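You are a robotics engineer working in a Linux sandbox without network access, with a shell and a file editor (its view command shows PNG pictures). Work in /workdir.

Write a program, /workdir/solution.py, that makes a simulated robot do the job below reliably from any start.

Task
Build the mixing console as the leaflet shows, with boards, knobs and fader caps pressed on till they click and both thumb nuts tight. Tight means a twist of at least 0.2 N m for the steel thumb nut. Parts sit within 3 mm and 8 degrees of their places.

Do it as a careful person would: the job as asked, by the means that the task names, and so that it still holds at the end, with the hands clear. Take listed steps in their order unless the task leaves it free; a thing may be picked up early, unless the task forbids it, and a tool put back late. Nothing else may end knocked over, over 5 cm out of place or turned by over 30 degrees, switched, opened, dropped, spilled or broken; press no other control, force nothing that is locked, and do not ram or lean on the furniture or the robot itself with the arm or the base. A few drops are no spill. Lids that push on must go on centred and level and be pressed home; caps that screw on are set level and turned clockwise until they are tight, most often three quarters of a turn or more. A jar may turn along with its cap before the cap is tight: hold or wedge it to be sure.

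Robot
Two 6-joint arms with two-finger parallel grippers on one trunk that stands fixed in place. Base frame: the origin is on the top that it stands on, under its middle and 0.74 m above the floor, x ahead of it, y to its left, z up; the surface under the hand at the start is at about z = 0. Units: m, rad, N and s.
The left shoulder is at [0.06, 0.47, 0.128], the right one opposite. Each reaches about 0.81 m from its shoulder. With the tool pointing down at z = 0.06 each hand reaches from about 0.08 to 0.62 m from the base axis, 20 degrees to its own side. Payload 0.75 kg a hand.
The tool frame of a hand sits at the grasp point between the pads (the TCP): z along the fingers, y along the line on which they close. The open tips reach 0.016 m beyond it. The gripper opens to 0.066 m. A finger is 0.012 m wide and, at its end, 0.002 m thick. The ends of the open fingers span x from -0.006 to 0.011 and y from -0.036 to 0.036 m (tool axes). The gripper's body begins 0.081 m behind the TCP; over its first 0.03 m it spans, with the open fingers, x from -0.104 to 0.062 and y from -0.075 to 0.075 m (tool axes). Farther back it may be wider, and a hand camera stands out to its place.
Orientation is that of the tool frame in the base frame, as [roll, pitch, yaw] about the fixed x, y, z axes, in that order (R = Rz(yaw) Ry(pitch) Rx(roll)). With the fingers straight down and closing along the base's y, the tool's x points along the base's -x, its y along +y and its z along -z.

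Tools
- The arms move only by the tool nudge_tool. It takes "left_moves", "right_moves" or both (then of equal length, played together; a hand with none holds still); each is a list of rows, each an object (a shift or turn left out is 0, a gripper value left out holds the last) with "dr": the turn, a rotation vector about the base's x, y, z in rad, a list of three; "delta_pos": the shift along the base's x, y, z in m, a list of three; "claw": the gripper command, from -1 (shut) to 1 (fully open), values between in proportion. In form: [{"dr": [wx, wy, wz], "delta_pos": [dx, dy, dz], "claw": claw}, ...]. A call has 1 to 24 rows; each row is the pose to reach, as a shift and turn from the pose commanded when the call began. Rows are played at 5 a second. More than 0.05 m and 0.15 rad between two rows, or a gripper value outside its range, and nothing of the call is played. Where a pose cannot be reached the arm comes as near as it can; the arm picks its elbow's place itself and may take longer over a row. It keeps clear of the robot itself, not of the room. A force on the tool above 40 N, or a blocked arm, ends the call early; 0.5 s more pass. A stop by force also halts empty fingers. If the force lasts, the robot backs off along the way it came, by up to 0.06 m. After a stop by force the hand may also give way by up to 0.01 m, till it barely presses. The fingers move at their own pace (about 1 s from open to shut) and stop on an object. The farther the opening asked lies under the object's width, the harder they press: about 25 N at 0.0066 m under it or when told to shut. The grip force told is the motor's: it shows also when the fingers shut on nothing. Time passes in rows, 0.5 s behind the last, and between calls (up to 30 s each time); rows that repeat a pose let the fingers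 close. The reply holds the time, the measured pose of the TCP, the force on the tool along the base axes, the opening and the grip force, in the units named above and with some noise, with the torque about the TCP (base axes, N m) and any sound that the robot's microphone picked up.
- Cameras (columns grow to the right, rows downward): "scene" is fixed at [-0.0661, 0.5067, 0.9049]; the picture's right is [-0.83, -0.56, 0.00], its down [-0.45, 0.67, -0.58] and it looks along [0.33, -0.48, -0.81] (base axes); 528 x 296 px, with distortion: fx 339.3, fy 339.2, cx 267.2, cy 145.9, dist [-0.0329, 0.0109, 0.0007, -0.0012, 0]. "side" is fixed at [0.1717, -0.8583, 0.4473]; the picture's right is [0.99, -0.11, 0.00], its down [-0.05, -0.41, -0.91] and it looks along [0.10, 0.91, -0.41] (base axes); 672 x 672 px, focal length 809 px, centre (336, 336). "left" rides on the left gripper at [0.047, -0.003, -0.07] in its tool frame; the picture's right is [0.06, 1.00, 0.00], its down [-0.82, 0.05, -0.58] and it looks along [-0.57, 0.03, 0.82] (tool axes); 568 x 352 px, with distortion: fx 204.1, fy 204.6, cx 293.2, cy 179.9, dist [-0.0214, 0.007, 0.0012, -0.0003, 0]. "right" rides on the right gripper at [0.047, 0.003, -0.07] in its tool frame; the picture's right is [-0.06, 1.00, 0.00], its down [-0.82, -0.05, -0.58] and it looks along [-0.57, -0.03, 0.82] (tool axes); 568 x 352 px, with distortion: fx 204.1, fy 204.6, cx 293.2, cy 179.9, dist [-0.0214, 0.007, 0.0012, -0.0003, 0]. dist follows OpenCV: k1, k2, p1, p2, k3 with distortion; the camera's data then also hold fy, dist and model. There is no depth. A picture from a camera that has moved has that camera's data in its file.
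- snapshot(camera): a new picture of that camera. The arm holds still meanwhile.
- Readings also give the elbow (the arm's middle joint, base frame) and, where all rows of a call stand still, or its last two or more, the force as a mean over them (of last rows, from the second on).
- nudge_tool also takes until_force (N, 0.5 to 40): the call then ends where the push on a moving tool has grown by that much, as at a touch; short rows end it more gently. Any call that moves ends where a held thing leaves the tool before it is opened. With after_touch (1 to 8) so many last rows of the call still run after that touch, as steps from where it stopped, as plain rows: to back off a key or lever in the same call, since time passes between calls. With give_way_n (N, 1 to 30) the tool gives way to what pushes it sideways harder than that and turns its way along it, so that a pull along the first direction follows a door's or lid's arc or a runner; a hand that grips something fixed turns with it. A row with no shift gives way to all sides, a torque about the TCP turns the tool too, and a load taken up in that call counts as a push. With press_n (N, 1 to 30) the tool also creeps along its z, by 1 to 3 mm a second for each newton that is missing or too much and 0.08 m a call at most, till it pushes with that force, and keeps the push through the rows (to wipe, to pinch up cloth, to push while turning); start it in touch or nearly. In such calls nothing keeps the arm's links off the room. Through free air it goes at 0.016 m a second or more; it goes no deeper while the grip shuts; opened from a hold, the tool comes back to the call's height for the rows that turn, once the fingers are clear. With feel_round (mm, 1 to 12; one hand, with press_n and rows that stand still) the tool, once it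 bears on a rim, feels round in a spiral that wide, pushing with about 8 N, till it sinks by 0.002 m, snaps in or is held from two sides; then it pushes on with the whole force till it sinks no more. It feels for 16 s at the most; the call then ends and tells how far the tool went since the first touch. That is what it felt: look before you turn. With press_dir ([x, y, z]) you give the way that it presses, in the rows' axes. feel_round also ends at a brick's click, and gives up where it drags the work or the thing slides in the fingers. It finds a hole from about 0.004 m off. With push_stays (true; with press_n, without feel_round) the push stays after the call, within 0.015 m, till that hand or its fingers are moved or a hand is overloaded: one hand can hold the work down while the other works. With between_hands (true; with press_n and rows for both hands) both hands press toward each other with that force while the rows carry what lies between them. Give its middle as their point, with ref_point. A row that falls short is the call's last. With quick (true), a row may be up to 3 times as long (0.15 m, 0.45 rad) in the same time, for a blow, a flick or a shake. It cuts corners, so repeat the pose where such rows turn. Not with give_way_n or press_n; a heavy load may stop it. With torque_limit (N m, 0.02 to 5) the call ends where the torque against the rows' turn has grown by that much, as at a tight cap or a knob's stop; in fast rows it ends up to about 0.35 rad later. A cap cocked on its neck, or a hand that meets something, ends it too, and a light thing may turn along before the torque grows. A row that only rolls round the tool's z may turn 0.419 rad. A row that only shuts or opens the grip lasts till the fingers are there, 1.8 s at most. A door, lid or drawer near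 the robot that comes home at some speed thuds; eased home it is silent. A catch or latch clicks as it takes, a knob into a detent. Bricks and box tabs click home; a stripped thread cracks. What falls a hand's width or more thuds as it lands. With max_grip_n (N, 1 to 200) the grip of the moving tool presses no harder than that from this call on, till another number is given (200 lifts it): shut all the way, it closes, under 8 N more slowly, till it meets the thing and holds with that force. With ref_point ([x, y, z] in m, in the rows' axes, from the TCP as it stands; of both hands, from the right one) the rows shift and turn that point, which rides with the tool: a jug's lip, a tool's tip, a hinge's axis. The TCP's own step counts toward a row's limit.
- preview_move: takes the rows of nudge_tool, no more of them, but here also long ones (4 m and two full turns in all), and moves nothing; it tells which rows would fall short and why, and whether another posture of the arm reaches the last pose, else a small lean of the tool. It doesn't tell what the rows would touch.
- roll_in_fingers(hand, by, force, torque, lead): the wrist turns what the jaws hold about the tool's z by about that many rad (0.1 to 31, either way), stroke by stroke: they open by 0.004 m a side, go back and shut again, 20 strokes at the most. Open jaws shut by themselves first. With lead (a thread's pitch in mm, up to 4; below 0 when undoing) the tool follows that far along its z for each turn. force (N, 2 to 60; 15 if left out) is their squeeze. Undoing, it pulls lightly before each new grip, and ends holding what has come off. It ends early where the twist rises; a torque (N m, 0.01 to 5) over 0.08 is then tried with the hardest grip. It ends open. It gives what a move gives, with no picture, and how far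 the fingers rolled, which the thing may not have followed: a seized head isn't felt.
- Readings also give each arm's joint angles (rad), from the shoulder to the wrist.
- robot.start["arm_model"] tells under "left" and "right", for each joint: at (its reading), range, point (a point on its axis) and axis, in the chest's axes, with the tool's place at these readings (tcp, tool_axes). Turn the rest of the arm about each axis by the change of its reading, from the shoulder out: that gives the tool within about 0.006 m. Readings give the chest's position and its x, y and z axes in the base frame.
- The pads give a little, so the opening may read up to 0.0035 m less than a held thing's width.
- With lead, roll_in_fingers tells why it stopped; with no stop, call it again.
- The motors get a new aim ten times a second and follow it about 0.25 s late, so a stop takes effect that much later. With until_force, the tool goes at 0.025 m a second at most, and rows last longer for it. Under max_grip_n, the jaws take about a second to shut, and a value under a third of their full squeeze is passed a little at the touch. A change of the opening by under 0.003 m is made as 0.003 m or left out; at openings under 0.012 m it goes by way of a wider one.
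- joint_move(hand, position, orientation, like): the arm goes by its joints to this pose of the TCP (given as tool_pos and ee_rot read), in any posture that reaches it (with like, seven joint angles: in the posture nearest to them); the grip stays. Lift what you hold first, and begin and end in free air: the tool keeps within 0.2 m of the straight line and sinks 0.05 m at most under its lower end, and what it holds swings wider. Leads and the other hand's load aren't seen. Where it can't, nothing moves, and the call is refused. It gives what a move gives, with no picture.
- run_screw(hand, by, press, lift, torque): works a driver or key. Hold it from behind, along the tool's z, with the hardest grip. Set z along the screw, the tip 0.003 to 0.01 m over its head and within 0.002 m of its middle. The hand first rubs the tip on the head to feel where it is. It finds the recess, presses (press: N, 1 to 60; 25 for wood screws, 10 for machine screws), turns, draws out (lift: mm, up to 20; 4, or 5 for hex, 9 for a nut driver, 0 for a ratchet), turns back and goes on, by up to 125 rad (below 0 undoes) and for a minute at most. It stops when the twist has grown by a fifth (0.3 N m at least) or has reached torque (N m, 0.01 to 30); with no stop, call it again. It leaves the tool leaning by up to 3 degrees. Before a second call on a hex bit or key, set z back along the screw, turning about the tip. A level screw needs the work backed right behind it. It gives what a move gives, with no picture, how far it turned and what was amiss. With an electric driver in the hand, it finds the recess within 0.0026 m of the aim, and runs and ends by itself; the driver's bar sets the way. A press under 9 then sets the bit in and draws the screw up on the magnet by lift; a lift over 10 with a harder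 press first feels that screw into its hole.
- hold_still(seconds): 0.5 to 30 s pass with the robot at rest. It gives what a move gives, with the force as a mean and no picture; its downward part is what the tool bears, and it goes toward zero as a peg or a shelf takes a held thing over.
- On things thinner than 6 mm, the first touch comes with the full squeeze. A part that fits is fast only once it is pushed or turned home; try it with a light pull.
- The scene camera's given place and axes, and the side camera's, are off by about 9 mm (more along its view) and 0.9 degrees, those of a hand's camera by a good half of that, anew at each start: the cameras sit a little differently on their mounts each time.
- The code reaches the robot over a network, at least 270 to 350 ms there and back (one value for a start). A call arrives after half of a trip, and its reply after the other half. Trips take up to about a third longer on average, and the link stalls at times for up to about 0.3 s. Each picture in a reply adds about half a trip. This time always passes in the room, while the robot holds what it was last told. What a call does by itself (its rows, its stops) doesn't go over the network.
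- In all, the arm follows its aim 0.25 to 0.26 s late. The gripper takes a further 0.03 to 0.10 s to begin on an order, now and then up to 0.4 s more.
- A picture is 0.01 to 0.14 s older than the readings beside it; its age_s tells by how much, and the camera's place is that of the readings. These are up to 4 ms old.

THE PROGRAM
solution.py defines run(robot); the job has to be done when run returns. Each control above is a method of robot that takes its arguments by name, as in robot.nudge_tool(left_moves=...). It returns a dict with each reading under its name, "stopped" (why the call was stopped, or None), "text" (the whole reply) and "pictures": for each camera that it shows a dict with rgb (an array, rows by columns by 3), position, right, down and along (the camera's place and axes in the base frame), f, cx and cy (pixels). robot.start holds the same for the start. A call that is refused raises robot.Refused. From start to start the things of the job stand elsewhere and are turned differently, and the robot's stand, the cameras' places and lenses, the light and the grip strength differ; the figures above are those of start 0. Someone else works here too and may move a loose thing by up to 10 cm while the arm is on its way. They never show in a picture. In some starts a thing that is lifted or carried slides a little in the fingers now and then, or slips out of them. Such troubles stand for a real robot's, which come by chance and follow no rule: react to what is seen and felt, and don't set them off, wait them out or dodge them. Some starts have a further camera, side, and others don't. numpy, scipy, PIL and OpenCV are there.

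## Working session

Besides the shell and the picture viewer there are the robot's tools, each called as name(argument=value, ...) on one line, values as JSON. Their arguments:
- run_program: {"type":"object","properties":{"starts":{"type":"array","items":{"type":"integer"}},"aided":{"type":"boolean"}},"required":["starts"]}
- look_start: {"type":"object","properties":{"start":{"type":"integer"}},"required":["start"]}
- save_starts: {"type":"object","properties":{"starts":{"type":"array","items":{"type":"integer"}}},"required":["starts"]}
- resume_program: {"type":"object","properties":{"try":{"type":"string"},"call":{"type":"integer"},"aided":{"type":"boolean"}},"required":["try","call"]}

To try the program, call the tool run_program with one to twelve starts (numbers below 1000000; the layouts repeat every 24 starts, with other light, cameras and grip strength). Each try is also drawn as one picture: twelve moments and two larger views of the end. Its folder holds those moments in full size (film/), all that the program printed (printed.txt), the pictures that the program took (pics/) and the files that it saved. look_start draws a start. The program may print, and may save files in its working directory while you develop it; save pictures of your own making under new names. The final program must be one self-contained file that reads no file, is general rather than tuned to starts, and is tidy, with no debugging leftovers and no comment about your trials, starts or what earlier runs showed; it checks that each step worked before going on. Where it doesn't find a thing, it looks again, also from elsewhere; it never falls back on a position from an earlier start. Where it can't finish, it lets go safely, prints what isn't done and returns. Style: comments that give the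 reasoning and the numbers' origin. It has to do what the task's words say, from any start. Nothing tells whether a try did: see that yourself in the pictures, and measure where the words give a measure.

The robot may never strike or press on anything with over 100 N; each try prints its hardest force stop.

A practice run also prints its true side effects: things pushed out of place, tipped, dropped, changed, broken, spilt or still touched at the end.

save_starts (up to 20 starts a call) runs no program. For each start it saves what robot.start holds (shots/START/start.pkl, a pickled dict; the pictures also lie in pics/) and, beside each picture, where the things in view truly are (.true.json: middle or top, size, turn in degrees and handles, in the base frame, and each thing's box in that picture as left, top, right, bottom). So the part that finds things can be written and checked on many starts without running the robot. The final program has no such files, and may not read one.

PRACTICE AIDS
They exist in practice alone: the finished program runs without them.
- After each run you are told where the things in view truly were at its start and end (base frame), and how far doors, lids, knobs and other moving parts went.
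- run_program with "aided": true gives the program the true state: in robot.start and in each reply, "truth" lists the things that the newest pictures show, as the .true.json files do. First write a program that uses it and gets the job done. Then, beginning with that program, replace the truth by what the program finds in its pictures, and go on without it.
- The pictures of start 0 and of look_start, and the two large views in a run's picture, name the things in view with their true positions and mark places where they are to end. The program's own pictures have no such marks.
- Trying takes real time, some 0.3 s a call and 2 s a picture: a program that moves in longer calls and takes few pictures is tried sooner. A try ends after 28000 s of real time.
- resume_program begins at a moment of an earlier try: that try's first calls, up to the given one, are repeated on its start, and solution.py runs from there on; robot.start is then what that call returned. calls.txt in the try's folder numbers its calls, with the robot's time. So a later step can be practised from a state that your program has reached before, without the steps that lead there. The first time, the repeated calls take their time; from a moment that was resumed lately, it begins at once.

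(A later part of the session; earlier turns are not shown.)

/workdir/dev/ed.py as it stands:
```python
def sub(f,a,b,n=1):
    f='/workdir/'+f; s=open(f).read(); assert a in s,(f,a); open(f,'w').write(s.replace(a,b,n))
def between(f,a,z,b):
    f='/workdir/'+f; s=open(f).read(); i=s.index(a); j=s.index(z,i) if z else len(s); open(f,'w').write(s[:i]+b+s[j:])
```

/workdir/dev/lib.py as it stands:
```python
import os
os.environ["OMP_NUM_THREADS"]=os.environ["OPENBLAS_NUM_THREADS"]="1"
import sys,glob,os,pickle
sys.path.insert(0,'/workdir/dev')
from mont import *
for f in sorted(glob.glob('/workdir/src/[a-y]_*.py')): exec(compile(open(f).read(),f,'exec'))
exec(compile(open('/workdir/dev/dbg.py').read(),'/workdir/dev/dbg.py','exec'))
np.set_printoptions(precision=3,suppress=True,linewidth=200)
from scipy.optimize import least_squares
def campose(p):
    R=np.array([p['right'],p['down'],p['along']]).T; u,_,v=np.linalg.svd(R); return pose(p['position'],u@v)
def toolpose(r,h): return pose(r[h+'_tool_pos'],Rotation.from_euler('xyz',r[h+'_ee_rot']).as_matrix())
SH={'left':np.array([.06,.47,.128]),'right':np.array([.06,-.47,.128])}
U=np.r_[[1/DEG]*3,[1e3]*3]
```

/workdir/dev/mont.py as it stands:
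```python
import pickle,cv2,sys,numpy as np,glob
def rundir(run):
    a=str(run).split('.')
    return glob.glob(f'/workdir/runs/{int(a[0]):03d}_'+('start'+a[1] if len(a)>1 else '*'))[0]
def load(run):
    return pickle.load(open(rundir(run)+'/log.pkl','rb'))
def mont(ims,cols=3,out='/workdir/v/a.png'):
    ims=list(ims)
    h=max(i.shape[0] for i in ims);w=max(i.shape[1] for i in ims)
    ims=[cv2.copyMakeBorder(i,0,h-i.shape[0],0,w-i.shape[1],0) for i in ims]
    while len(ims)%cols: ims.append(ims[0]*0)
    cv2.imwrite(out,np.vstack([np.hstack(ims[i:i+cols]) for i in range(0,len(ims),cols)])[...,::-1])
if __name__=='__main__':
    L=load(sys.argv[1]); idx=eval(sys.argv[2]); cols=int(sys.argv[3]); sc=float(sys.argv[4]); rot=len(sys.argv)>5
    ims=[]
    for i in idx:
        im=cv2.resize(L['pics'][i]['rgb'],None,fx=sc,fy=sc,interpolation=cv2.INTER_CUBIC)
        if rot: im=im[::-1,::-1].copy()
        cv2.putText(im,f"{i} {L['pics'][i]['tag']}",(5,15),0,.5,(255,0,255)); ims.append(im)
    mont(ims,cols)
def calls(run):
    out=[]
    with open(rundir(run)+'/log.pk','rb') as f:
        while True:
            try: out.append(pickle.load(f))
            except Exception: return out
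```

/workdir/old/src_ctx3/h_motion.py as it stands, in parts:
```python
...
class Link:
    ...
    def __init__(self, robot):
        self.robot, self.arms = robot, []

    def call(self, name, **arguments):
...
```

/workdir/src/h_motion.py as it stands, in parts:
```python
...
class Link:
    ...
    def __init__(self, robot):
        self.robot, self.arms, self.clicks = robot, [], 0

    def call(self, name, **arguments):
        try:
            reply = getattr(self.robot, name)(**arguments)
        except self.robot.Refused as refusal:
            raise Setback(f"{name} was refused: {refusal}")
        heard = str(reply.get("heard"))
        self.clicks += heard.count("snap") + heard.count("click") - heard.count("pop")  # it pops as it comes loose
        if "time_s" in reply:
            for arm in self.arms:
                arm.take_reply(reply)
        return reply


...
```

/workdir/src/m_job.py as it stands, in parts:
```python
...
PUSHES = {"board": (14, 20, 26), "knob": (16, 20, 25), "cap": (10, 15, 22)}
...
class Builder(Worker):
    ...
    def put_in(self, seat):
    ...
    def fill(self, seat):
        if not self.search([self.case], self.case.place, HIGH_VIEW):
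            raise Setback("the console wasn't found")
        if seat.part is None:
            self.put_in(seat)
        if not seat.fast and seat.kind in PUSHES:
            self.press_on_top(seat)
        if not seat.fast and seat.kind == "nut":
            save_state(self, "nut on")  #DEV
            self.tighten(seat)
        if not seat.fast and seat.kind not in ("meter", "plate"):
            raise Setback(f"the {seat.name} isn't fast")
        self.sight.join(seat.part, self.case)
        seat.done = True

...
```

run_program(starts=[101,102,103,104,105,106,107,108,109,110,111,167], aided=true)

```text
start 101: the program ran to its end; ended at 1446 s after 779 calls; force stops 0; side effects: none; picture: runs/038_start101/film.png
truly, at the start (base frame, m): console case middle [0.29, 0.045, 0.024], turned -91.0 degrees; needle meter middle [0.419, -0.321, 0.011], turned -112.0 degrees; faceplate middle [0.251, 0.343, 0.014], turned -95.0 degrees; red channel board middle [0.234, -0.212, 0.016], turned -97.0 degrees; yellow channel board middle [0.229, -0.148, 0.016], turned -88.0 degrees; green channel board middle [0.215, -0.278, 0.016], turned -81.0 degrees; blue channel board middle [0.259, -0.354, 0.016], turned -75.0 degrees; steel thumb nut middle [0.408, -0.154, 0.007], turned -89.0 degrees; steel thumb nut middle [0.463, -0.179, 0.007], turned -66.0 degrees; red fader cap middle [0.321, -0.17, 0.007], turned -107.0 degrees; console knob middle [0.413, 0.152, 0.009], turned -89.0 degrees; yellow fader cap middle [0.464, -0.239, 0.007], turned -89.0 degrees; console knob middle [0.439, 0.366, 0.009], turned -78.0 degrees; green fader cap middle [0.371, -0.114, 0.007], turned -87.0 degrees; console knob middle [0.399, 0.213, 0.009], turned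 -85.0 degrees; blue fader cap middle [0.371, -0.257, 0.007], turned -121.0 degrees
truly, at the end (base frame, m): console case middle [0.289, 0.045, 0.024], turned -91.0 degrees; needle meter middle [0.347, 0.044, 0.017], turned -91.0 degrees; faceplate middle [0.289, 0.045, 0.042], turned -91.0 degrees; red channel board middle [0.272, 0.105, 0.028], turned -91.0 degrees; yellow channel board middle [0.272, 0.065, 0.028], turned -91.0 degrees; green channel board middle [0.271, 0.025, 0.028], turned -91.0 degrees; blue channel board middle [0.27, -0.015, 0.028], turned -91.0 degrees; steel thumb nut middle [0.229, -0.054, 0.037], turned -120.0 degrees; steel thumb nut middle [0.349, 0.144, 0.037], turned -76.0 degrees; red fader cap middle [0.25, 0.106, 0.039], turned -92.0 degrees; console knob middle [0.304, 0.105, 0.041], turned -116.0 degrees; yellow fader cap middle [0.25, 0.066, 0.039], turned -92.0 degrees; console knob middle [0.302, -0.015, 0.041], turned -109.0 degrees; green fader cap middle [0.249, 0.026, 0.039], turned -91.0 degrees; console knob middle [0.303, 0.065, 0.041], turned -115.0 degrees; blue fader cap middle [0.248, -0.014, 0.039], turned -92.0 degrees
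The console is built.

start 102: the program ran to its end; ended at 1418 s after 763 calls; force stops 0; side effects: none; picture: runs/038_start102/film.png
truly, at the start (base frame, m): console case middle [0.323, 0.03, 0.024], turned -91.0 degrees; needle meter middle [0.345, -0.373, 0.011], turned -97.0 degrees; faceplate middle [0.268, 0.343, 0.014], turned -94.0 degrees; red channel board middle [0.14, -0.073, 0.016], turned -65.0 degrees; yellow channel board middle [0.194, -0.173, 0.016], turned -84.0 degrees; green channel board middle [0.251, -0.268, 0.016], turned -74.0 degrees; blue channel board middle [0.163, -0.368, 0.016], turned -93.0 degrees; steel thumb nut middle [0.39, -0.172, 0.007], turned -110.0 degrees; steel thumb nut middle [0.392, -0.256, 0.007], turned -100.0 degrees; red fader cap middle [0.283, -0.19, 0.007], turned -92.0 degrees; console knob middle [0.451, 0.208, 0.009], turned -59.0 degrees; yellow fader cap middle [0.338, -0.3, 0.007], turned -118.0 degrees; console knob middle [0.52, 0.29, 0.009], turned -96.0 degrees; green fader cap middle [0.317, -0.145, 0.007], turned -94.0 degrees; console knob middle [0.39, 0.222, 0.009], turned -96.0 degrees; blue fader cap middle [0.342, -0.18, 0.007], turned -99.0 degrees
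truly, at the end (base frame, m): console case middle [0.323, 0.03, 0.024], turned -91.0 degrees; needle meter middle [0.381, 0.029, 0.017], turned -91.0 degrees; faceplate middle [0.324, 0.03, 0.042], turned -91.0 degrees; red channel board middle [0.306, 0.091, 0.028], turned -91.0 degrees; yellow channel board middle [0.306, 0.051, 0.028], turned -91.0 degrees; green channel board middle [0.305, 0.011, 0.028], turned -91.0 degrees; blue channel board middle [0.304, -0.029, 0.028], turned -91.0 degrees; steel thumb nut middle [0.264, -0.069, 0.037], turned -103.0 degrees; steel thumb nut middle [0.383, 0.129, 0.037], turned -91.0 degrees; red fader cap middle [0.284, 0.091, 0.039], turned -91.0 degrees; console knob middle [0.338, 0.05, 0.041], turned -76.0 degrees; yellow fader cap middle [0.284, 0.051, 0.039], turned -91.0 degrees; console knob middle [0.336, -0.03, 0.041], turned -115.0 degrees; green fader cap middle [0.283, 0.011, 0.039], turned -91.0 degrees; console knob middle [0.338, 0.09, 0.041], turned -147.0 degrees; blue fader cap middle [0.282, -0.029, 0.039], turned -91.0 degrees
The console is built.

start 103: the program ran to its end; ended at 1538 s after 793 calls; force stops 0; side effects: none; picture: runs/038_start103/film.png
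truly, at the start (base frame, m): console case middle [0.27, -0.005, 0.024], turned -87.0 degrees; needle meter middle [0.466, -0.386, 0.011], turned -113.0 degrees; faceplate middle [0.246, 0.305, 0.014], turned -104.0 degrees; red channel board middle [0.116, -0.179, 0.016], turned -87.0 degrees; yellow channel board middle [0.251, -0.239, 0.016], turned -103.0 degrees; green channel board middle [0.186, -0.32, 0.016], turned -87.0 degrees; blue channel board middle [0.238, -0.432, 0.016], turned -100.0 degrees; steel thumb nut middle [0.393, -0.194, 0.007], turned -82.0 degrees; steel thumb nut middle [0.393, -0.312, 0.007], turned -107.0 degrees; red fader cap middle [0.385, -0.252, 0.007], turned -77.0 degrees; console knob middle [0.462, 0.135, 0.009], turned -98.0 degrees; yellow fader cap middle [0.31, -0.332, 0.007], turned -96.0 degrees; console knob middle [0.465, 0.293, 0.009], turned -102.0 degrees; green fader cap middle [0.343, -0.188, 0.007], turned -103.0 degrees; console knob middle [0.399, 0.223, 0.009], turned -126.0 degrees; blue fader cap middle [0.277, -0.172, 0.007], turned -65.0 degrees
truly, at the end (base frame, m): console case middle [0.27, -0.005, 0.024], turned -87.0 degrees; needle meter middle [0.327, -0.002, 0.017], turned -87.0 degrees; faceplate middle [0.27, -0.005, 0.042], turned -87.0 degrees; yellow channel board middle [0.251, 0.014, 0.028], turned -87.0 degrees; green channel board middle [0.253, -0.026, 0.028], turned -87.0 degrees; blue channel board middle [0.255, -0.066, 0.028], turned -87.0 degrees; steel thumb nut middle [0.217, -0.108, 0.037], turned -67.0 degrees; steel thumb nut middle [0.323, 0.098, 0.037], turned -129.0 degrees; red fader cap middle [0.227, 0.053, 0.039], turned -88.0 degrees; console knob middle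 [0.281, 0.056, 0.041], turned -131.0 degrees; yellow fader cap middle [0.229, 0.013, 0.039], turned -87.0 degrees; console knob middle [0.287, -0.064, 0.041], turned -149.0 degrees; green fader cap middle [0.231, -0.027, 0.039], turned -87.0 degrees; console knob middle [0.283, 0.016, 0.041], turned -144.0 degrees; blue fader cap middle [0.233, -0.067, 0.039], turned -87.0 degrees; console knob middle [0.285, -0.024, 0.041], turned -74.0 degrees
The console is built.

start 104: the program ran to its end; ended at 1491 s after 755 calls; force stops 0; side effects: none; picture: runs/038_start104/film.png
truly, at the start (base frame, m): console case middle [0.238, 0.037, 0.024], turned -95.0 degrees; needle meter middle [0.453, -0.346, 0.011], turned -84.0 degrees; faceplate middle [0.261, 0.349, 0.014], turned -99.0 degrees; red channel board middle [0.195, -0.213, 0.016], turned -95.0 degrees; yellow channel board middle [0.212, -0.155, 0.016], turned -95.0 degrees; green channel board middle [0.18, -0.271, 0.016], turned -87.0 degrees; blue channel board middle [0.26, -0.377, 0.016], turned -94.0 degrees; steel thumb nut middle [0.401, -0.099, 0.007], turned -105.0 degrees; steel thumb nut middle [0.4, -0.253, 0.007], turned -69.0 degrees; red fader cap middle [0.43, -0.187, 0.007], turned -105.0 degrees; console knob middle [0.395, 0.172, 0.009], turned -60.0 degrees; yellow fader cap middle [0.238, -0.318, 0.007], turned -56.0 degrees; console knob middle [0.517, 0.329, 0.009], turned -59.0 degrees; green fader cap middle [0.309, -0.139, 0.007], turned -101.0 degrees; console knob middle [0.434, 0.305, 0.009], turned -94.0 degrees; blue fader cap middle [0.353, -0.133, 0.007], turned -117.0 degrees
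truly, at the end (base frame, m): console case middle [0.239, 0.037, 0.024], turned -95.0 degrees; needle meter middle [0.296, 0.031, 0.017], turned -95.0 degrees; faceplate middle [0.239, 0.037, 0.042], turned -95.0 degrees; red channel board middle [0.226, 0.098, 0.028], turned -95.0 degrees; yellow channel board middle [0.222, 0.059, 0.028], turned -95.0 degrees; green channel board middle [0.219, 0.019, 0.028], turned -95.0 degrees; blue channel board middle [0.215, -0.021, 0.028], turned -95.0 degrees; steel thumb nut middle [0.171, -0.057, 0.037], turned -98.0 degrees; steel thumb nut middle [0.306, 0.131, 0.037], turned -12.0 degrees; red fader cap middle [0.204, 0.1, 0.039], turned -95.0 degrees; console knob middle [0.258, 0.095, 0.041], turned -84.0 degrees; yellow fader cap middle [0.201, 0.061, 0.039], turned 85.0 degrees; console knob middle [0.247, -0.024, 0.041], turned -127.0 degrees; green fader cap middle [0.197, 0.021, 0.039], turned -95.0 degrees; console knob middle [0.251, 0.016, 0.041], turned -127.0 degrees; blue fader cap middle [0.193, -0.019, 0.039], turned -95.0 degrees
Setback: the red board isn't under the hand.
The console is built.

start 105: the program ran to its end; ended at 1532 s after 776 calls; force stops 0; side effects: none; picture: runs/038_start105/film.png
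truly, at the start (base frame, m): console case middle [0.299, 0.042, 0.024], turned -90.0 degrees; needle meter middle [0.405, -0.349, 0.011], turned -63.0 degrees; faceplate middle [0.255, 0.344, 0.014], turned -108.0 degrees; red channel board middle [0.239, -0.199, 0.016], turned -90.0 degrees; yellow channel board middle [0.244, -0.14, 0.016], turned -87.0 degrees; green channel board middle [0.228, -0.273, 0.016], turned -95.0 degrees; blue channel board middle [0.284, -0.375, 0.016], turned -70.0 degrees; steel thumb nut middle [0.387, -0.139, 0.007], turned -98.0 degrees; steel thumb nut middle [0.39, -0.223, 0.007], turned -112.0 degrees; red fader cap middle [0.342, -0.191, 0.007], turned -76.0 degrees; console knob middle [0.399, 0.238, 0.009], turned -105.0 degrees; yellow fader cap middle [0.323, -0.296, 0.007], turned -105.0 degrees; console knob middle [0.51, 0.316, 0.009], turned -67.0 degrees; green fader cap middle [0.345, -0.148, 0.007], turned -98.0 degrees; console knob middle [0.444, 0.312, 0.009], turned -89.0 degrees; blue fader cap middle [0.339, -0.226, 0.007], turned -88.0 degrees
truly, at the end (base frame, m): console case middle [0.299, 0.042, 0.024], turned -90.0 degrees; needle meter middle [0.356, 0.043, 0.017], turned -90.0 degrees; faceplate middle [0.299, 0.043, 0.042], turned -90.0 degrees; red channel board middle [0.28, 0.102, 0.028], turned -90.0 degrees; yellow channel board middle [0.28, 0.062, 0.028], turned -90.0 degrees; green channel board middle [0.281, 0.022, 0.028], turned -90.0 degrees; blue channel board middle [0.281, -0.018, 0.028], turned -90.0 degrees; steel thumb nut middle [0.241, -0.058, 0.037], turned -114.0 degrees; steel thumb nut middle [0.356, 0.143, 0.037], turned -108.0 degrees; red fader cap middle [0.258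, 0.102, 0.039], turned -90.0 degrees; console knob middle [0.312, 0.102, 0.041], turned -136.0 degrees; yellow fader cap middle [0.258, 0.062, 0.039], turned -90.0 degrees; console knob middle [0.313, 0.022, 0.041], turned -100.0 degrees; green fader cap middle [0.259, 0.022, 0.039], turned -90.0 degrees; console knob middle [0.312, 0.062, 0.041], turned -109.0 degrees; blue fader cap middle [0.259, -0.018, 0.039], turned -89.0 degrees
The console is built.

start 106: the program ran to its end; ended at 1475 s after 788 calls; force stops 0; side effects: none; picture: runs/038_start106/film.png
truly, at the start (base frame, m): console case middle [0.265, 0.037, 0.024], turned -88.0 degrees; needle meter middle [0.354, -0.334, 0.011], turned -94.0 degrees; faceplate middle [0.24, 0.348, 0.014], turned -108.0 degrees; red channel board middle [0.237, -0.204, 0.016], turned -95.0 degrees; yellow channel board middle [0.261, -0.136, 0.016], turned -92.0 degrees; green channel board middle [0.216, -0.277, 0.016], turned -95.0 degrees; blue channel board middle [0.194, -0.367, 0.016], turned -73.0 degrees; steel thumb nut middle [0.422, -0.176, 0.007], turned -87.0 degrees; steel thumb nut middle [0.405, -0.278, 0.007], turned -70.0 degrees; red fader cap middle [0.401, -0.061, 0.007], turned -53.0 degrees; console knob middle [0.409, 0.228, 0.009], turned -107.0 degrees; yellow fader cap middle [0.331, -0.192, 0.007], turned -66.0 degrees; console knob middle [0.405, 0.378, 0.009], turned -57.0 degrees; green fader cap middle [0.357, -0.154, 0.007], turned -89.0 degrees; console knob middle [0.447, 0.306, 0.009], turned -115.0 degrees; blue fader cap middle [0.301, -0.273, 0.007], turned -92.0 degrees
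truly, at the end (base frame, m): console case middle [0.265, 0.036, 0.024], turned -89.0 degrees; needle meter middle [0.323, 0.038, 0.017], turned -89.0 degrees; faceplate middle [0.266, 0.036, 0.042], turned -89.0 degrees; red channel board middle [0.245, 0.095, 0.028], turned -89.0 degrees; yellow channel board middle [0.246, 0.056, 0.028], turned -89.0 degrees; green channel board middle [0.247, 0.016, 0.028], turned -88.0 degrees; blue channel board middle [0.248, -0.024, 0.028], turned -88.0 degrees; steel thumb nut middle [0.209, -0.065, 0.037], turned -126.0 degrees; steel thumb nut middle [0.32, 0.137, 0.037], turned -8.0 degrees; red fader cap middle [0.223, 0.095, 0.04], turned -89.0 degrees; console knob middle [0.277, 0.096, 0.041], turned -123.0 degrees; yellow fader cap middle [0.224, 0.055, 0.039], turned -89.0 degrees; console knob middle [0.28, -0.024, 0.041], turned -107.0 degrees; green fader cap middle [0.225, 0.015, 0.039], turned -89.0 degrees; console knob middle [0.279, 0.016, 0.041], turned -165.0 degrees; blue fader cap middle [0.226, -0.025, 0.039], turned -89.0 degrees
The console is built.

start 107: the program ran to its end; ended at 1504 s after 800 calls; force stops 0; side effects: none; picture: runs/038_start107/film.png
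truly, at the start (base frame, m): console case middle [0.296, 0.024, 0.024], turned -91.0 degrees; needle meter middle [0.41, -0.299, 0.011], turned -67.0 degrees; faceplate middle [0.24, 0.341, 0.014], turned -107.0 degrees; red channel board middle [0.232, -0.214, 0.016], turned -89.0 degrees; yellow channel board middle [0.244, -0.158, 0.016], turned -88.0 degrees; green channel board middle [0.241, -0.28, 0.016], turned -85.0 degrees; blue channel board middle [0.177, -0.37, 0.016], turned -104.0 degrees; steel thumb nut middle [0.469, -0.151, 0.007], turned -80.0 degrees; steel thumb nut middle [0.42, -0.149, 0.007], turned -114.0 degrees; red fader cap middle [0.409, -0.205, 0.007], turned -114.0 degrees; console knob middle [0.429, 0.225, 0.009], turned -58.0 degrees; yellow fader cap middle [0.359, -0.274, 0.007], turned -84.0 degrees; console knob middle [0.436, 0.353, 0.009], turned -115.0 degrees; green fader cap middle [0.346, -0.151, 0.007], turned -76.0 degrees; console knob middle [0.402, 0.27, 0.009], turned -92.0 degrees; blue fader cap middle [0.339, -0.22, 0.007], turned -58.0 degrees
truly, at the end (base frame, m): console case middle [0.297, 0.026, 0.024], turned -91.0 degrees; needle meter middle [0.355, 0.025, 0.017], turned -91.0 degrees; faceplate middle [0.297, 0.025, 0.042], turned -91.0 degrees; red channel board middle [0.28, 0.086, 0.028], turned -91.0 degrees; yellow channel board middle [0.279, 0.046, 0.028], turned -91.0 degrees; green channel board middle [0.279, 0.006, 0.028], turned -91.0 degrees; blue channel board middle [0.278, -0.034, 0.028], turned -91.0 degrees; steel thumb nut middle [0.357, 0.124, 0.037], turned -92.0 degrees; steel thumb nut middle [0.237, -0.073, 0.037], turned -113.0 degrees; red fader cap middle [0.258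, 0.086, 0.039], turned -91.0 degrees; console knob middle [0.312, 0.085, 0.041], turned -114.0 degrees; yellow fader cap middle [0.257, 0.046, 0.039], turned -91.0 degrees; console knob middle [0.311, 0.005, 0.041], turned -149.0 degrees; green fader cap middle [0.257, 0.006, 0.039], turned -91.0 degrees; console knob middle [0.311, 0.045, 0.041], turned -129.0 degrees; blue fader cap middle [0.256, -0.034, 0.039], turned -91.0 degrees
The console is built.

start 108: the program ran to its end; ended at 1458 s after 770 calls; force stops 0; side effects: none; picture: runs/038_start108/film.png
truly, at the start (base frame, m): console case middle [0.303, 0.037, 0.024], turned -82.0 degrees; needle meter middle [0.452, -0.325, 0.011], turned -107.0 degrees; faceplate middle [0.25, 0.348, 0.014], turned -88.0 degrees; red channel board middle [0.232, -0.206, 0.016], turned -89.0 degrees; yellow channel board middle [0.114, -0.043, 0.016], turned -108.0 degrees; green channel board middle [0.213, -0.262, 0.016], turned -91.0 degrees; blue channel board middle [0.174, -0.368, 0.016], turned -95.0 degrees; steel thumb nut middle [0.429, -0.178, 0.007], turned -68.0 degrees; steel thumb nut middle [0.463, -0.228, 0.007], turned -62.0 degrees; red fader cap middle [0.263, -0.147, 0.007], turned -95.0 degrees; console knob middle [0.461, 0.189, 0.009], turned -82.0 degrees; yellow fader cap middle [0.34, -0.283, 0.007], turned -117.0 degrees; console knob middle [0.418, 0.4, 0.009], turned -66.0 degrees; green fader cap middle [0.361, -0.137, 0.007], turned -117.0 degrees; console knob middle [0.432, 0.256, 0.009], turned -78.0 degrees; blue fader cap middle [0.35, -0.209, 0.007], turned -87.0 degrees
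truly, at the end (base frame, m): console case middle [0.303, 0.037, 0.024], turned -82.0 degrees; needle meter middle [0.361, 0.045, 0.017], turned -82.0 degrees; faceplate middle [0.303, 0.036, 0.042], turned -82.0 degrees; red channel board middle [0.277, 0.094, 0.028], turned -82.0 degrees; yellow channel board middle [0.282, 0.054, 0.028], turned -82.0 degrees; green channel board middle [0.288, 0.014, 0.028], turned -82.0 degrees; blue channel board middle [0.294, -0.025, 0.028], turned -82.0 degrees; steel thumb nut middle [0.26, -0.07, 0.037], turned -138.0 degrees; steel thumb nut middle [0.346, 0.144, 0.037], turned -31.0 degrees; red fader cap middle [0.255, 0.09, 0.039], turned -82.0 degrees; console knob middle [0.308, 0.098, 0.041], turned -98.0 degrees; yellow fader cap middle [0.261, 0.051, 0.039], turned -82.0 degrees; console knob middle [0.325, -0.021, 0.041], turned -127.0 degrees; green fader cap middle [0.266, 0.011, 0.039], turned -82.0 degrees; console knob middle [0.314, 0.059, 0.041], turned -120.0 degrees; blue fader cap middle [0.272, -0.028, 0.039], turned -82.0 degrees
Setback: the nut isn't under the hand.
The console is built.

start 109: the program ran to its end; ended at 1454 s after 782 calls; force stops 0; side effects: none; picture: runs/038_start109/film.png
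truly, at the start (base frame, m): console case middle [0.29, -0.023, 0.024], turned -87.0 degrees; needle meter middle [0.423, -0.4, 0.011], turned -122.0 degrees; faceplate middle [0.252, 0.256, 0.014], turned -87.0 degrees; red channel board middle [0.181, -0.26, 0.016], turned -91.0 degrees; yellow channel board middle [0.128, -0.158, 0.016], turned -84.0 degrees; green channel board middle [0.223, -0.328, 0.016], turned -83.0 degrees; blue channel board middle [0.224, -0.407, 0.016], turned -73.0 degrees; steel thumb nut middle [0.44, -0.229, 0.007], turned -84.0 degrees; steel thumb nut middle [0.488, -0.276, 0.007], turned -88.0 degrees; red fader cap middle [0.349, -0.228, 0.007], turned -96.0 degrees; console knob middle [0.411, 0.072, 0.009], turned -103.0 degrees; yellow fader cap middle [0.44, -0.296, 0.007], turned -54.0 degrees; console knob middle [0.489, 0.285, 0.009], turned -107.0 degrees; green fader cap middle [0.351, -0.187, 0.007], turned -110.0 degrees; console knob middle [0.376, 0.248, 0.009], turned -101.0 degrees; blue fader cap middle [0.384, -0.307, 0.007], turned -86.0 degrees
truly, at the end (base frame, m): console case middle [0.292, -0.022, 0.024], turned -87.0 degrees; needle meter middle [0.35, -0.018, 0.017], turned -87.0 degrees; faceplate middle [0.292, -0.022, 0.042], turned -87.0 degrees; red channel board middle [0.27, 0.037, 0.028], turned -87.0 degrees; yellow channel board middle [0.273, -0.003, 0.028], turned -87.0 degrees; green channel board middle [0.275, -0.043, 0.028], turned -87.0 degrees; blue channel board middle [0.277, -0.083, 0.028], turned -87.0 degrees; steel thumb nut middle [0.24, -0.125, 0.037], turned -95.0 degrees; steel thumb nut middle [0.344, 0.081, 0.037], turned -67.0 degrees; red fader cap middle [0.248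, 0.036, 0.039], turned -87.0 degrees; console knob middle [0.302, 0.039, 0.041], turned -121.0 degrees; yellow fader cap middle [0.251, -0.004, 0.039], turned -87.0 degrees; console knob middle [0.309, -0.081, 0.041], turned -134.0 degrees; green fader cap middle [0.253, -0.044, 0.039], turned -87.0 degrees; console knob middle [0.305, -0.001, 0.041], turned -128.0 degrees; blue fader cap middle [0.255, -0.084, 0.039], turned -87.0 degrees
The console is built.

start 110: the program ran to its end; ended at 1329 s after 686 calls; force stops 0; side effects: none; picture: runs/038_start110/film.png
truly, at the start (base frame, m): console case middle [0.327, -0.011, 0.024], turned -81.0 degrees; needle meter middle [0.427, -0.347, 0.011], turned -62.0 degrees; faceplate middle [0.244, 0.296, 0.014], turned -67.0 degrees; red channel board middle [0.127, -0.233, 0.016], turned -128.0 degrees; yellow channel board middle [0.264, -0.205, 0.016], turned -91.0 degrees; green channel board middle [0.26, -0.276, 0.016], turned -101.0 degrees; blue channel board middle [0.289, -0.367, 0.016], turned -96.0 degrees; steel thumb nut middle [0.404, -0.187, 0.007], turned -92.0 degrees; steel thumb nut middle [0.518, -0.231, 0.007], turned -65.0 degrees; red fader cap middle [0.393, -0.254, 0.007], turned -105.0 degrees; console knob middle [0.407, 0.168, 0.009], turned -107.0 degrees; yellow fader cap middle [0.459, -0.276, 0.007], turned -103.0 degrees; console knob middle [0.422, 0.365, 0.009], turned -63.0 degrees; green fader cap middle [0.356, -0.182, 0.007], turned -95.0 degrees; console knob middle [0.399, 0.216, 0.009], turned -79.0 degrees; blue fader cap middle [0.364, -0.305, 0.007], turned -105.0 degrees
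truly, at the end (base frame, m): console case middle [0.326, -0.011, 0.024], turned -81.0 degrees; needle meter middle [0.383, -0.002, 0.017], turned -81.0 degrees; faceplate middle [0.325, -0.011, 0.042], turned -81.0 degrees; yellow channel board middle [0.305, 0.006, 0.028], turned -81.0 degrees; green channel board middle [0.311, -0.034, 0.028], turned -81.0 degrees; blue channel board middle [0.317, -0.073, 0.028], turned -81.0 degrees; steel thumb nut middle [0.283, -0.119, 0.037], turned -93.0 degrees; steel thumb nut middle [0.368, 0.096, 0.037], turned -28.0 degrees; red fader cap middle [0.277, 0.042, 0.039], turned -82.0 degrees; console knob middle [0.331, 0.05, 0.041], turned -123.0 degrees; yellow fader cap middle [0.283, 0.003, 0.039], turned -82.0 degrees; console knob middle [0.349, -0.068, 0.041], turned -93.0 degrees; green fader cap middle [0.289, -0.037, 0.039], turned -81.0 degrees; console knob middle [0.337, 0.011, 0.041], turned -100.0 degrees; blue fader cap middle [0.295, -0.076, 0.039], turned -81.0 degrees; console knob middle [0.343, -0.029, 0.041], turned -155.0 degrees
The console is built.

start 111: the program ran to its end; ended at 1460 s after 750 calls; force stops 0; side effects: none; picture: runs/038_start111/film.png
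truly, at the start (base frame, m): console case middle [0.266, 0.038, 0.024], turned -85.0 degrees; needle meter middle [0.447, -0.336, 0.011], turned -60.0 degrees; faceplate middle [0.263, 0.353, 0.014], turned -76.0 degrees; red channel board middle [0.201, -0.216, 0.016], turned -92.0 degrees; yellow channel board middle [0.231, -0.162, 0.016], turned -91.0 degrees; green channel board middle [0.256, -0.279, 0.016], turned -93.0 degrees; blue channel board middle [0.251, -0.377, 0.016], turned -109.0 degrees; steel thumb nut middle [0.45, -0.189, 0.007], turned -113.0 degrees; steel thumb nut middle [0.414, -0.26, 0.007], turned -124.0 degrees; red fader cap middle [0.405, -0.111, 0.007], turned -78.0 degrees; console knob middle [0.397, 0.179, 0.009], turned -110.0 degrees; yellow fader cap middle [0.364, -0.298, 0.007], turned -80.0 degrees; console knob middle [0.449, 0.387, 0.009], turned -99.0 degrees; green fader cap middle [0.409, -0.015, 0.007], turned -63.0 degrees; console knob middle [0.423, 0.27, 0.009], turned -101.0 degrees; blue fader cap middle [0.369, -0.24, 0.007], turned -95.0 degrees
truly, at the end (base frame, m): console case middle [0.265, 0.037, 0.024], turned -86.0 degrees; needle meter middle [0.323, 0.042, 0.017], turned -86.0 degrees; faceplate middle [0.265, 0.037, 0.042], turned -86.0 degrees; red channel board middle [0.243, 0.096, 0.028], turned -85.0 degrees; yellow channel board middle [0.246, 0.056, 0.028], turned -86.0 degrees; green channel board middle [0.249, 0.016, 0.028], turned -86.0 degrees; blue channel board middle [0.252, -0.024, 0.028], turned -86.0 degrees; steel thumb nut middle [0.215, -0.067, 0.037], turned -110.0 degrees; steel thumb nut middle [0.316, 0.142, 0.037], turned -62.0 degrees; red fader cap middle [0.221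, 0.094, 0.039], turned -86.0 degrees; console knob middle [0.275, 0.098, 0.041], turned -130.0 degrees; yellow fader cap middle [0.224, 0.054, 0.039], turned -86.0 degrees; console knob middle [0.284, -0.021, 0.041], turned -158.0 degrees; green fader cap middle [0.227, 0.014, 0.039], turned -86.0 degrees; console knob middle [0.278, 0.058, 0.041], turned -131.0 degrees; blue fader cap middle [0.23, -0.025, 0.039], turned -86.0 degrees
Setback: the blue board isn't under the hand.
The console is built.

start 167: the program ran to its end; ended at 1510 s after 807 calls; force stops 0; side effects: none; picture: runs/038_start167/film.png
truly, at the start (base frame, m): console case middle [0.218, 0.017, 0.024], turned 96.0 degrees; needle meter middle [0.007, 0.243, 0.011], turned 67.0 degrees; faceplate middle [0.217, -0.297, 0.014], turned 94.0 degrees; red channel board middle [0.208, 0.264, 0.016], turned 98.0 degrees; yellow channel board middle [0.205, 0.198, 0.016], turned 86.0 degrees; green channel board middle [0.201, 0.324, 0.016], turned 87.0 degrees; blue channel board middle [0.234, 0.416, 0.016], turned 85.0 degrees; steel thumb nut middle [0.012, 0.135, 0.007], turned 62.0 degrees; steel thumb nut middle [-0.053, 0.237, 0.007], turned 67.0 degrees; red fader cap middle [0.066, 0.182, 0.007], turned 85.0 degrees; console knob middle [-0.018, -0.107, 0.009], turned 71.0 degrees; yellow fader cap middle [0.072, 0.339, 0.007], turned 96.0 degrees; console knob middle [0.065, -0.323, 0.009], turned 82.0 degrees; green fader cap middle [0.063, 0.22, 0.007], turned 112.0 degrees; console knob middle [0.055, -0.152, 0.009], turned 67.0 degrees; blue fader cap middle [0.065, 0.272, 0.007], turned 65.0 degrees
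truly, at the end (base frame, m): console case middle [0.218, 0.016, 0.024], turned 96.0 degrees; needle meter middle [0.16, 0.01, 0.017], turned 96.0 degrees; faceplate middle [0.218, 0.016, 0.042], turned 96.0 degrees; red channel board middle [0.242, -0.041, 0.028], turned 96.0 degrees; yellow channel board middle [0.238, -0.002, 0.028], turned 96.0 degrees; green channel board middle [0.233, 0.038, 0.028], turned 96.0 degrees; blue channel board middle [0.229, 0.078, 0.028], turned 96.0 degrees; steel thumb nut middle [0.264, 0.122, 0.037], turned 86.0 degrees; steel thumb nut middle [0.171, -0.089, 0.037], turned 62.0 degrees; red fader cap middle [0.264, -0.039, 0.039], turned 96.0 degrees; console knob middle [0.206, -0.005, 0.041], turned 48.0 degrees; yellow fader cap middle [0.26, 0.001, 0.039], turned -84.0 degrees; console knob middle [0.197, 0.074, 0.041], turned -66.0 degrees; green fader cap middle [0.255, 0.04, 0.039], turned 97.0 degrees; console knob middle [0.21, -0.045, 0.041], turned 53.0 degrees; blue fader cap middle [0.251, 0.08, 0.039], turned 96.0 degrees
The console is built.
```

```bash
cd /workdir; for r in runs/038_*; do echo -n "${r##*start}:"; for k in meter board plate nut knob cap; do echo -n " $(cat $r/notes.txt 2>/dev/null | grep -c "PECK $k")"; done; echo -n "; "; done; echo; n=$(./nt 38.106 0 9999 'SEATED red fader' | cut -d' ' -f1); W=170 ./nt 38.106 $((n-14)) $n 'PECK|press|SAID|SEATED|seated|lower|sunk'; grep -h SAID runs/038_*/notes.txt runs/036_*/notes.txt | grep -o "'heard': '[^']*'" | sort | uniq -c
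```

```text
101: 1 4 1 2 6 5; 102: 1 4 1 3 7 5; 103: 5 5 1 2 4 7; 104: 1 4 1 3 4 5; 105: 1 5 1 2 5 4; 106: 2 4 1 3 5 5; 107: 1 5 1 3 10 4; 108: 1 4 1 2 4 4; 109: 1 4 1 6 6 6; 110: 1 4 1 2 4 4; 111: 1 4 1 2 6 5; 167: 5 4 1 2 8 5; 
680 PECK cap [0. 0.] [0.1 0.] [0.4 1. -0.1 -0. 0.1 3.] [0. 0.1]
681 sunk? [0.4 1. 0. 0.3 0. 2.5]
682 lower [0.3 0.8 0. 0.7 -0.1 0.9] [-1.2 -1.5 1.9]
683 press 10 [0.4 1.1 6.6] [230.6 87.6 52.9] 8
684 SAID None | heard: snap {'heard': 'snap'}
684 press 15 [1.1 5.1 15.7] [230.4 87.7 52.] 9
685 SAID None | heard: pop {'heard': 'pop'}
686 SAID None | heard: snap {'heard': 'snap'}
690 SEATED red fader cap True True [-0. 0. -0. 0.1 0. 0.1]
690 CHECK seated red cap est [230.3 91.6 38.4] true-est [-7.3 3.4 1.6] yaw 90.89 -89.0 tilt 0.09 0
      1 'heard': 'pop'
    289 'heard': 'snap'
```

```bash
cd /workdir/dev; cat > t.py <<'E'
from lib import *
np.set_printoptions(precision=2)
for n,name,k,r in calls('38.106'):
    if 680<=n<=687 and name=='nudge_tool':
        h='left' if 'left_moves' in k else 'right'; m=k[h+'_moves']
        print(n,h,len(m),np.array(m[-1]['delta_pos'])*1e3,np.degrees(m[-1]['dr']),'->',np.array(r[h+'_tool_pos'])*1e3,np.degrees(r[h+'_ee_rot']),r[h+'_force'],r[h+'_ft_torque'],r[h+'_opening'],r.get('heard'))
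E
python3 t.py; cd ..; grep -h "  press" runs/038_*/notes.txt runs/036_*/notes.txt | awk '{print $4}' | sort | uniq -c | tr '\n' ' '; cat runs/038_start106/printed.txt; ls runs/038_start106 runs/038_start106/film | tr '\n' ' '
```

```text
680 right 8 [  0.22   0.46 -10.94] [-0.63  0.24 -0.  ] -> [223.2  91.   53.7] [179.39  11.12 -87.49] [2.2, 6.4, 1.1] [-0.08, 0.08, 0.01] 0.0212 None
682 right 5 [ 0.12  0.16 -3.74] [ 0.09  0.01 -0.07] -> [223.5  91.5  51.9] [179.51  11.23 -87.49] [-1.2, -1.5, 1.9] [0.17, 0.01, -0.04] 0.0212 None
683 right 6 [ -0.72  -3.95 -16.65] [-1.88  0.43  0.02] -> [223.5  91.1  51.7] [179.51  11.12 -87.49] [-1.2, 0.2, 7.8] [-0.05, -0.02, 0.02] 0.0212 None
684 right 6 [-0.44 -2.71 -9.6 ] [-1.18  0.28  0.02] -> [223.3  91.2  50.8] [179.51  11.23 -87.43] [1.8, 4.6, 14.4] [-0.03, 0.0, 0.03] 0.0212 snap
685 right 6 [ 1.06  6.86 26.81] [ 3.25 -0.76  0.03] -> [223.2  91.1  51.9] [179.51  11.12 -87.43] [-1.7, -6.3, 3.4] [0.05, -0.05, -0.02] 0.0212 pop
686 right 1 [0. 0. 0.] [0. 0. 0.] -> [223.7  91.1  52.1] [179.68  11.12 -87.43] [0.0, -2.9, -0.9] [-0.11, 0.07, -0.01] 0.0302 snap
687 right 8 [ 0.01 -0.95 31.54] [-0.09 -0.2   0.  ] -> [224.1  91.7  80.1] [179.91  11.12 -87.09] [0.2, 0.3, -0.9] [0.08, -0.04, 0.0] 0.0302 None
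     68 10      96 14      56 15      96 16     165 20       4 22       5 25      29 26 The console is built.
runs/038_start106: calls.txt film film.png log.pk moves.pk notes.txt ov pics printed.txt solution.py st start.pk  runs/038_start106/film: 00_0s.png 01_48s.png 02_110s.png 03_155s.png 04_245s.png 05_346s.png 06_531s.png 07_735s.png 08_908s.png 09_1061s.png 10_1313s.png 11_1475s.png 
```

```bash
cd /workdir/dev; cat > t.py <<'E'
from lib import *
L=calls('38.106')
for n,name,k,r in L:
    if r.get('truth') and (678<=n<=700 or n>L[-1][0]-4): print(n,[(t['centre'][2],t['foot_top_z'],t['tilt']) for t in r['truth'] if 'cap' in t['name'] and t['centre'][2]>.02])
print([t for t in L[-2][3].get('truth',L[-3][3].get('truth')) if 'red fader' in t['name']])
E
python3 t.py
```

```text
678 [(0.05, [0.044, 0.057], 1)]
679 [(0.052, [0.045, 0.058], 1)]
680 [(0.042, [0.035, 0.048], 1)]
681 [(0.041, [0.034, 0.048], 1)]
682 [(0.04, [0.033, 0.046], 1)]
683 [(0.04, [0.033, 0.046], 1)]
684 [(0.039, [0.032, 0.045], 1)]
685 [(0.04, [0.033, 0.046], 1)]
686 [(0.04, [0.033, 0.046], 0)]
687 [(0.04, [0.033, 0.046], 0)]
688 [(0.04, [0.033, 0.046], 0)]
689 [(0.04, [0.033, 0.046], 0)]
690 [(0.04, [0.033, 0.046], 0)]
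691 [(0.04, [0.033, 0.046], 0)]
692 [(0.04, [0.033, 0.046], 0)]
693 [(0.04, [0.033, 0.046], 0)]
694 [(0.04, [0.033, 0.046], 0)]
695 [(0.04, [0.033, 0.046], 0)]
696 [(0.04, [0.033, 0.046], 0)]
697 [(0.04, [0.033, 0.046], 0)]
698 [(0.04, [0.033, 0.046], 0)]
699 [(0.04, [0.033, 0.046], 0), (0.036, [0.029, 0.043], 0)]
700 [(0.04, [0.033, 0.046], 0), (0.036, [0.03, 0.043], 0)]
785 [(0.04, [0.033, 0.046], 0), (0.039, [0.032, 0.045], 0), (0.039, [0.032, 0.045], 0), (0.039, [0.032, 0.045], 0)]
786 [(0.04, [0.033, 0.046], 0), (0.039, [0.032, 0.045], 0), (0.039, [0.032, 0.045], 0), (0.039, [0.032, 0.045], 0)]
787 [(0.04, [0.033, 0.046], 0), (0.039, [0.032, 0.045], 0), (0.039, [0.032, 0.045], 0), (0.039, [0.032, 0.045], 0)]
788 [(0.04, [0.033, 0.046], 0), (0.039, [0.032, 0.045], 0), (0.039, [0.032, 0.045], 0), (0.039, [0.032, 0.045], 0)]
[{'name': 'red fader cap', 'centre': [0.223, 0.095, 0.04], 'size': [0.014, 0.022, 0.013], 'yaw': -89.0, 'tilt': 0, 'foot_top_z': [0.033, 0.046]}]
```

```bash
cd /workdir/dev; cat > t.py <<'E'
from lib import *
import re
np.set_printoptions(precision=1)
R=collections.defaultdict(list)
for d in sorted(glob.glob('/workdir/runs/03[68]_*')):
    run=d[-len(d.split('/')[-1]):].replace('_start','.'); L={c[0]:c for c in calls(run)}; last=None
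    for l in open(d+'/notes.txt'):
        if '  press' in l: last=int(l[1:].split()[0]); F=int(l.split()[3])
        if 'SEATED' in l and last:
            kind='knob' if 'knob' in l else 'cap' if 'cap' in l else 'board'
            k=L[last][2]; h='left' if 'left_moves' in k else 'right'; z=[L[last+i][3][h+'_tool_pos'][2]*1e3 for i in (0,1,2)]
            R[kind].append((z[1]-z[0],z[2]-z[1],L[last+1][3][h+'_force'][2],L[last][3][h+'_force'][2]-F)); last=None
for k,v in R.items(): print(k,len(v),*np.percentile(v,[0,5,25,50,75,95,100],axis=0).T,sep='\n  ')
E
python3 t.py
```

```text
board
  96
  [-0.4 -0.2 -0.1  0.1  0.1  0.3  0.4]
  [-0.8 -0.2  0.   0.1  0.1  0.3  1.2]
  [-9.2 -7.5 -3.5 -1.8 -0.3  4.2  5.2]
  [-7.3 -6.1 -4.3 -2.4 -0.9  1.   2.5]
knob
  96
  [-0.4 -0.2  0.   0.1  0.2  0.3  0.4]
  [-1.8 -0.6 -0.1  0.   0.1  0.2  1.1]
  [-8.  -5.8 -3.  -1.3  0.9  4.3  5.9]
  [-8.  -6.3 -5.3 -3.7 -1.4  0.2  3. ]
cap
  68
  [-0.4 -0.1  0.   0.1  0.1  0.2  1.1]
  [-1.7 -0.8 -0.1  0.   0.1  0.2  1.3]
  [-8.2 -6.4 -2.9 -0.9  1.   4.   7.3]
  [-10.   -7.1  -4.1  -2.3  -0.9   1.8   3.4]
```

```bash
cd /workdir/dev; python3 - <<'E'
from ed import *
sub('src/h_motion.py','self.robot, self.arms, self.clicks = robot, [], 0','''self.robot, self.arms = robot, []
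        self.clicks, self.pops = 0, 0  # a part that comes loose pops, and that takes its click back''')
sub('src/h_motion.py','''heard.count("pop")  # it pops as it comes loose
''','''heard.count("pop")
        self.pops += heard.count("pop")
''')
sub('src/m_job.py','''        if seat.part is None:
            self.put_in(seat)
        if not seat.fast and seat.kind in PUSHES:
''','''        pops = self.link.pops
        if seat.part is None:
            self.put_in(seat)
        if seat.kind in PUSHES and (not seat.fast or self.link.pops > pops):
''')
E
cd ..; echo "Link.pops = 0" >> dev/dbg.py; ./mk '{"state":"/workdir/runs/038_start106/st/690.pk","stop_at":"yellow fader cap","limit":3,"fix":"job.link.clicks-=1; job.press_again((\"knob\",\"cap\"))"}'
```

```text
(no output)
```

resume_program(try="038_start106", call=690, aided=true)

```text
start 106: the program ran to its end; ended at 1459 s after 80 calls; force stops 0; side effects: none; picture: runs/039_start106/film.png
truly, at the start (base frame, m): console case middle [0.265, 0.037, 0.024], turned -88.0 degrees; needle meter middle [0.354, -0.334, 0.011], turned -94.0 degrees; faceplate middle [0.24, 0.348, 0.014], turned -108.0 degrees; red channel board middle [0.237, -0.204, 0.016], turned -95.0 degrees; yellow channel board middle [0.261, -0.136, 0.016], turned -92.0 degrees; green channel board middle [0.216, -0.277, 0.016], turned -95.0 degrees; blue channel board middle [0.194, -0.367, 0.016], turned -73.0 degrees; steel thumb nut middle [0.422, -0.176, 0.007], turned -87.0 degrees; steel thumb nut middle [0.405, -0.278, 0.007], turned -70.0 degrees; red fader cap middle [0.401, -0.061, 0.007], turned -53.0 degrees; console knob middle [0.409, 0.228, 0.009], turned -107.0 degrees; yellow fader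 cap middle [0.331, -0.192, 0.007], turned -66.0 degrees; console knob middle [0.405, 0.378, 0.009], turned -57.0 degrees; green fader cap middle [0.357, -0.154, 0.007], turned -89.0 degrees; console knob middle [0.447, 0.306, 0.009], turned -115.0 degrees; blue fader cap middle [0.301, -0.273, 0.007], turned -92.0 degrees
truly, at the end (base frame, m): console case middle [0.265, 0.036, 0.024], turned -89.0 degrees; needle meter middle [0.323, 0.038, 0.017], turned -89.0 degrees; faceplate middle [0.266, 0.036, 0.042], turned -89.0 degrees; red channel board middle [0.245, 0.095, 0.028], turned -89.0 degrees; yellow channel board middle [0.246, 0.056, 0.028], turned -89.0 degrees; green channel board middle [0.247, 0.016, 0.028], turned -88.0 degrees; blue channel board middle [0.248, -0.024, 0.028], turned -88.0 degrees; steel thumb nut middle [0.209, -0.065, 0.037], turned -126.0 degrees; steel thumb nut middle [0.32, 0.137, 0.037], turned -8.0 degrees; red fader cap middle [0.223, 0.095, 0.04], turned -89.0 degrees; console knob middle [0.277, 0.096, 0.041], turned -123.0 degrees; yellow fader cap middle [0.331, -0.192, 0.007], turned -66.0 degrees; console knob middle [0.28, -0.024, 0.041], turned -107.0 degrees; green fader cap middle [0.357, -0.154, 0.007], turned -89.0 degrees; console knob middle [0.279, 0.016, 0.041], turned -165.0 degrees; blue fader cap middle [0.301, -0.273, 0.007], turned -92.0 degrees
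```

```bash
cd /workdir; W=150 ./nt 39.106 0 9999 'press|SAID|SEATED|seated|CRASH|Error'
```

```text
700 press 15 [1.3 -2.4 14.8] [284.2 91.6 65.6] 8
701 press 22 [0.4 -1. 22.5] [284.3 91.7 65.6] 8
702 press 28 [1. -1.5 26.1] [284.3 91.8 65.7] 8
703 press 33 [0.1 0.7 27.8] [284.3 91.8 65.9] 8
707 SEATED red board's knob True True [-0. -0. -0. 0. -0. 0.]
707 CHECK seated knob est [284.3 92.3 40.7] true-est [-7.3 3.7 0.3] yaw -29.1 -123.0 tilt 0.13 0
716 press 15 [0.5 -1.1 15.] [284.9 52.4 65.6] 8
717 press 22 [-0.3 0.8 20.7] [285. 52.4 65.6] 8
718 press 28 [-0.3 0.3 27.2] [285.1 52.5 65.7] 8
719 press 33 [-0.3 0.4 31.1] [285.1 52.5 65.7] 8
723 SEATED yellow board's knob True True [-0. -0. -0. -0.2 -0.1 0.1]
723 CHECK seated knob est [284.8 52.3 40.7] true-est [-5.8 -36.3 0.3] yaw -29.09 -165.0 tilt 0.13 0
731 press 15 [-0.1 -0.1 12.6] [285.9 12. 65.3] 8
732 press 22 [-2.1 4.2 17.1] [286. 11.9 65.4] 8
733 press 28 [-0.1 -1.2 27.7] [286.1 11.9 65.5] 8
734 press 33 [0.5 -1.5 29.8] [286. 12. 65.4] 8
738 SEATED green board's knob True True [-0. -0. 0. -0.1 -0.1 0.]
738 CHECK seated knob est [285.5 12.3 40.5] true-est [-6.5 3.7 0.5] yaw -59.03 -165.0 tilt 0.12 0
747 press 15 [0. 0.2 12.7] [286.7 -27.7 65.4] 8
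748 press 22 [-0.1 0.7 18.9] [286.7 -27.7 65.3] 8
749 press 28 [0.9 2.8 28.2] [286.8 -27.8 65.1] 8
750 press 33 [-0.3 -0.3 32.5] [286.8 -27.8 65.1] 8
754 SEATED blue board's knob True True [-0. -0. -0. -0. -0.2 0.]
754 CHECK seated knob est [286.1 -27.8 40.6] true-est [-6.1 3.8 0.4] yaw -59.09 -107.0 tilt 0.08 0
763 press 15 [1. -2.2 9.1] [231.3 90.3 62.8] 8
764 press 22 [-0.4 1.4 17.5] [231.3 90.3 62.8] 8
765 press 28 [0.1 -2.6 27.8] [231.3 90.3 62.8] 8
766 press 33 [-1.2 1.4 28.4] [231.4 90.4 62.8] 8
770 SEATED red fader cap True True [0. -0. -0. -0.1 -0.1 0.2]
770 CHECK seated red cap est [230.5 91.1 38.7] true-est [-7.5 3.9 1.3] yaw 90.9 -89.0 tilt 0.07 0
```

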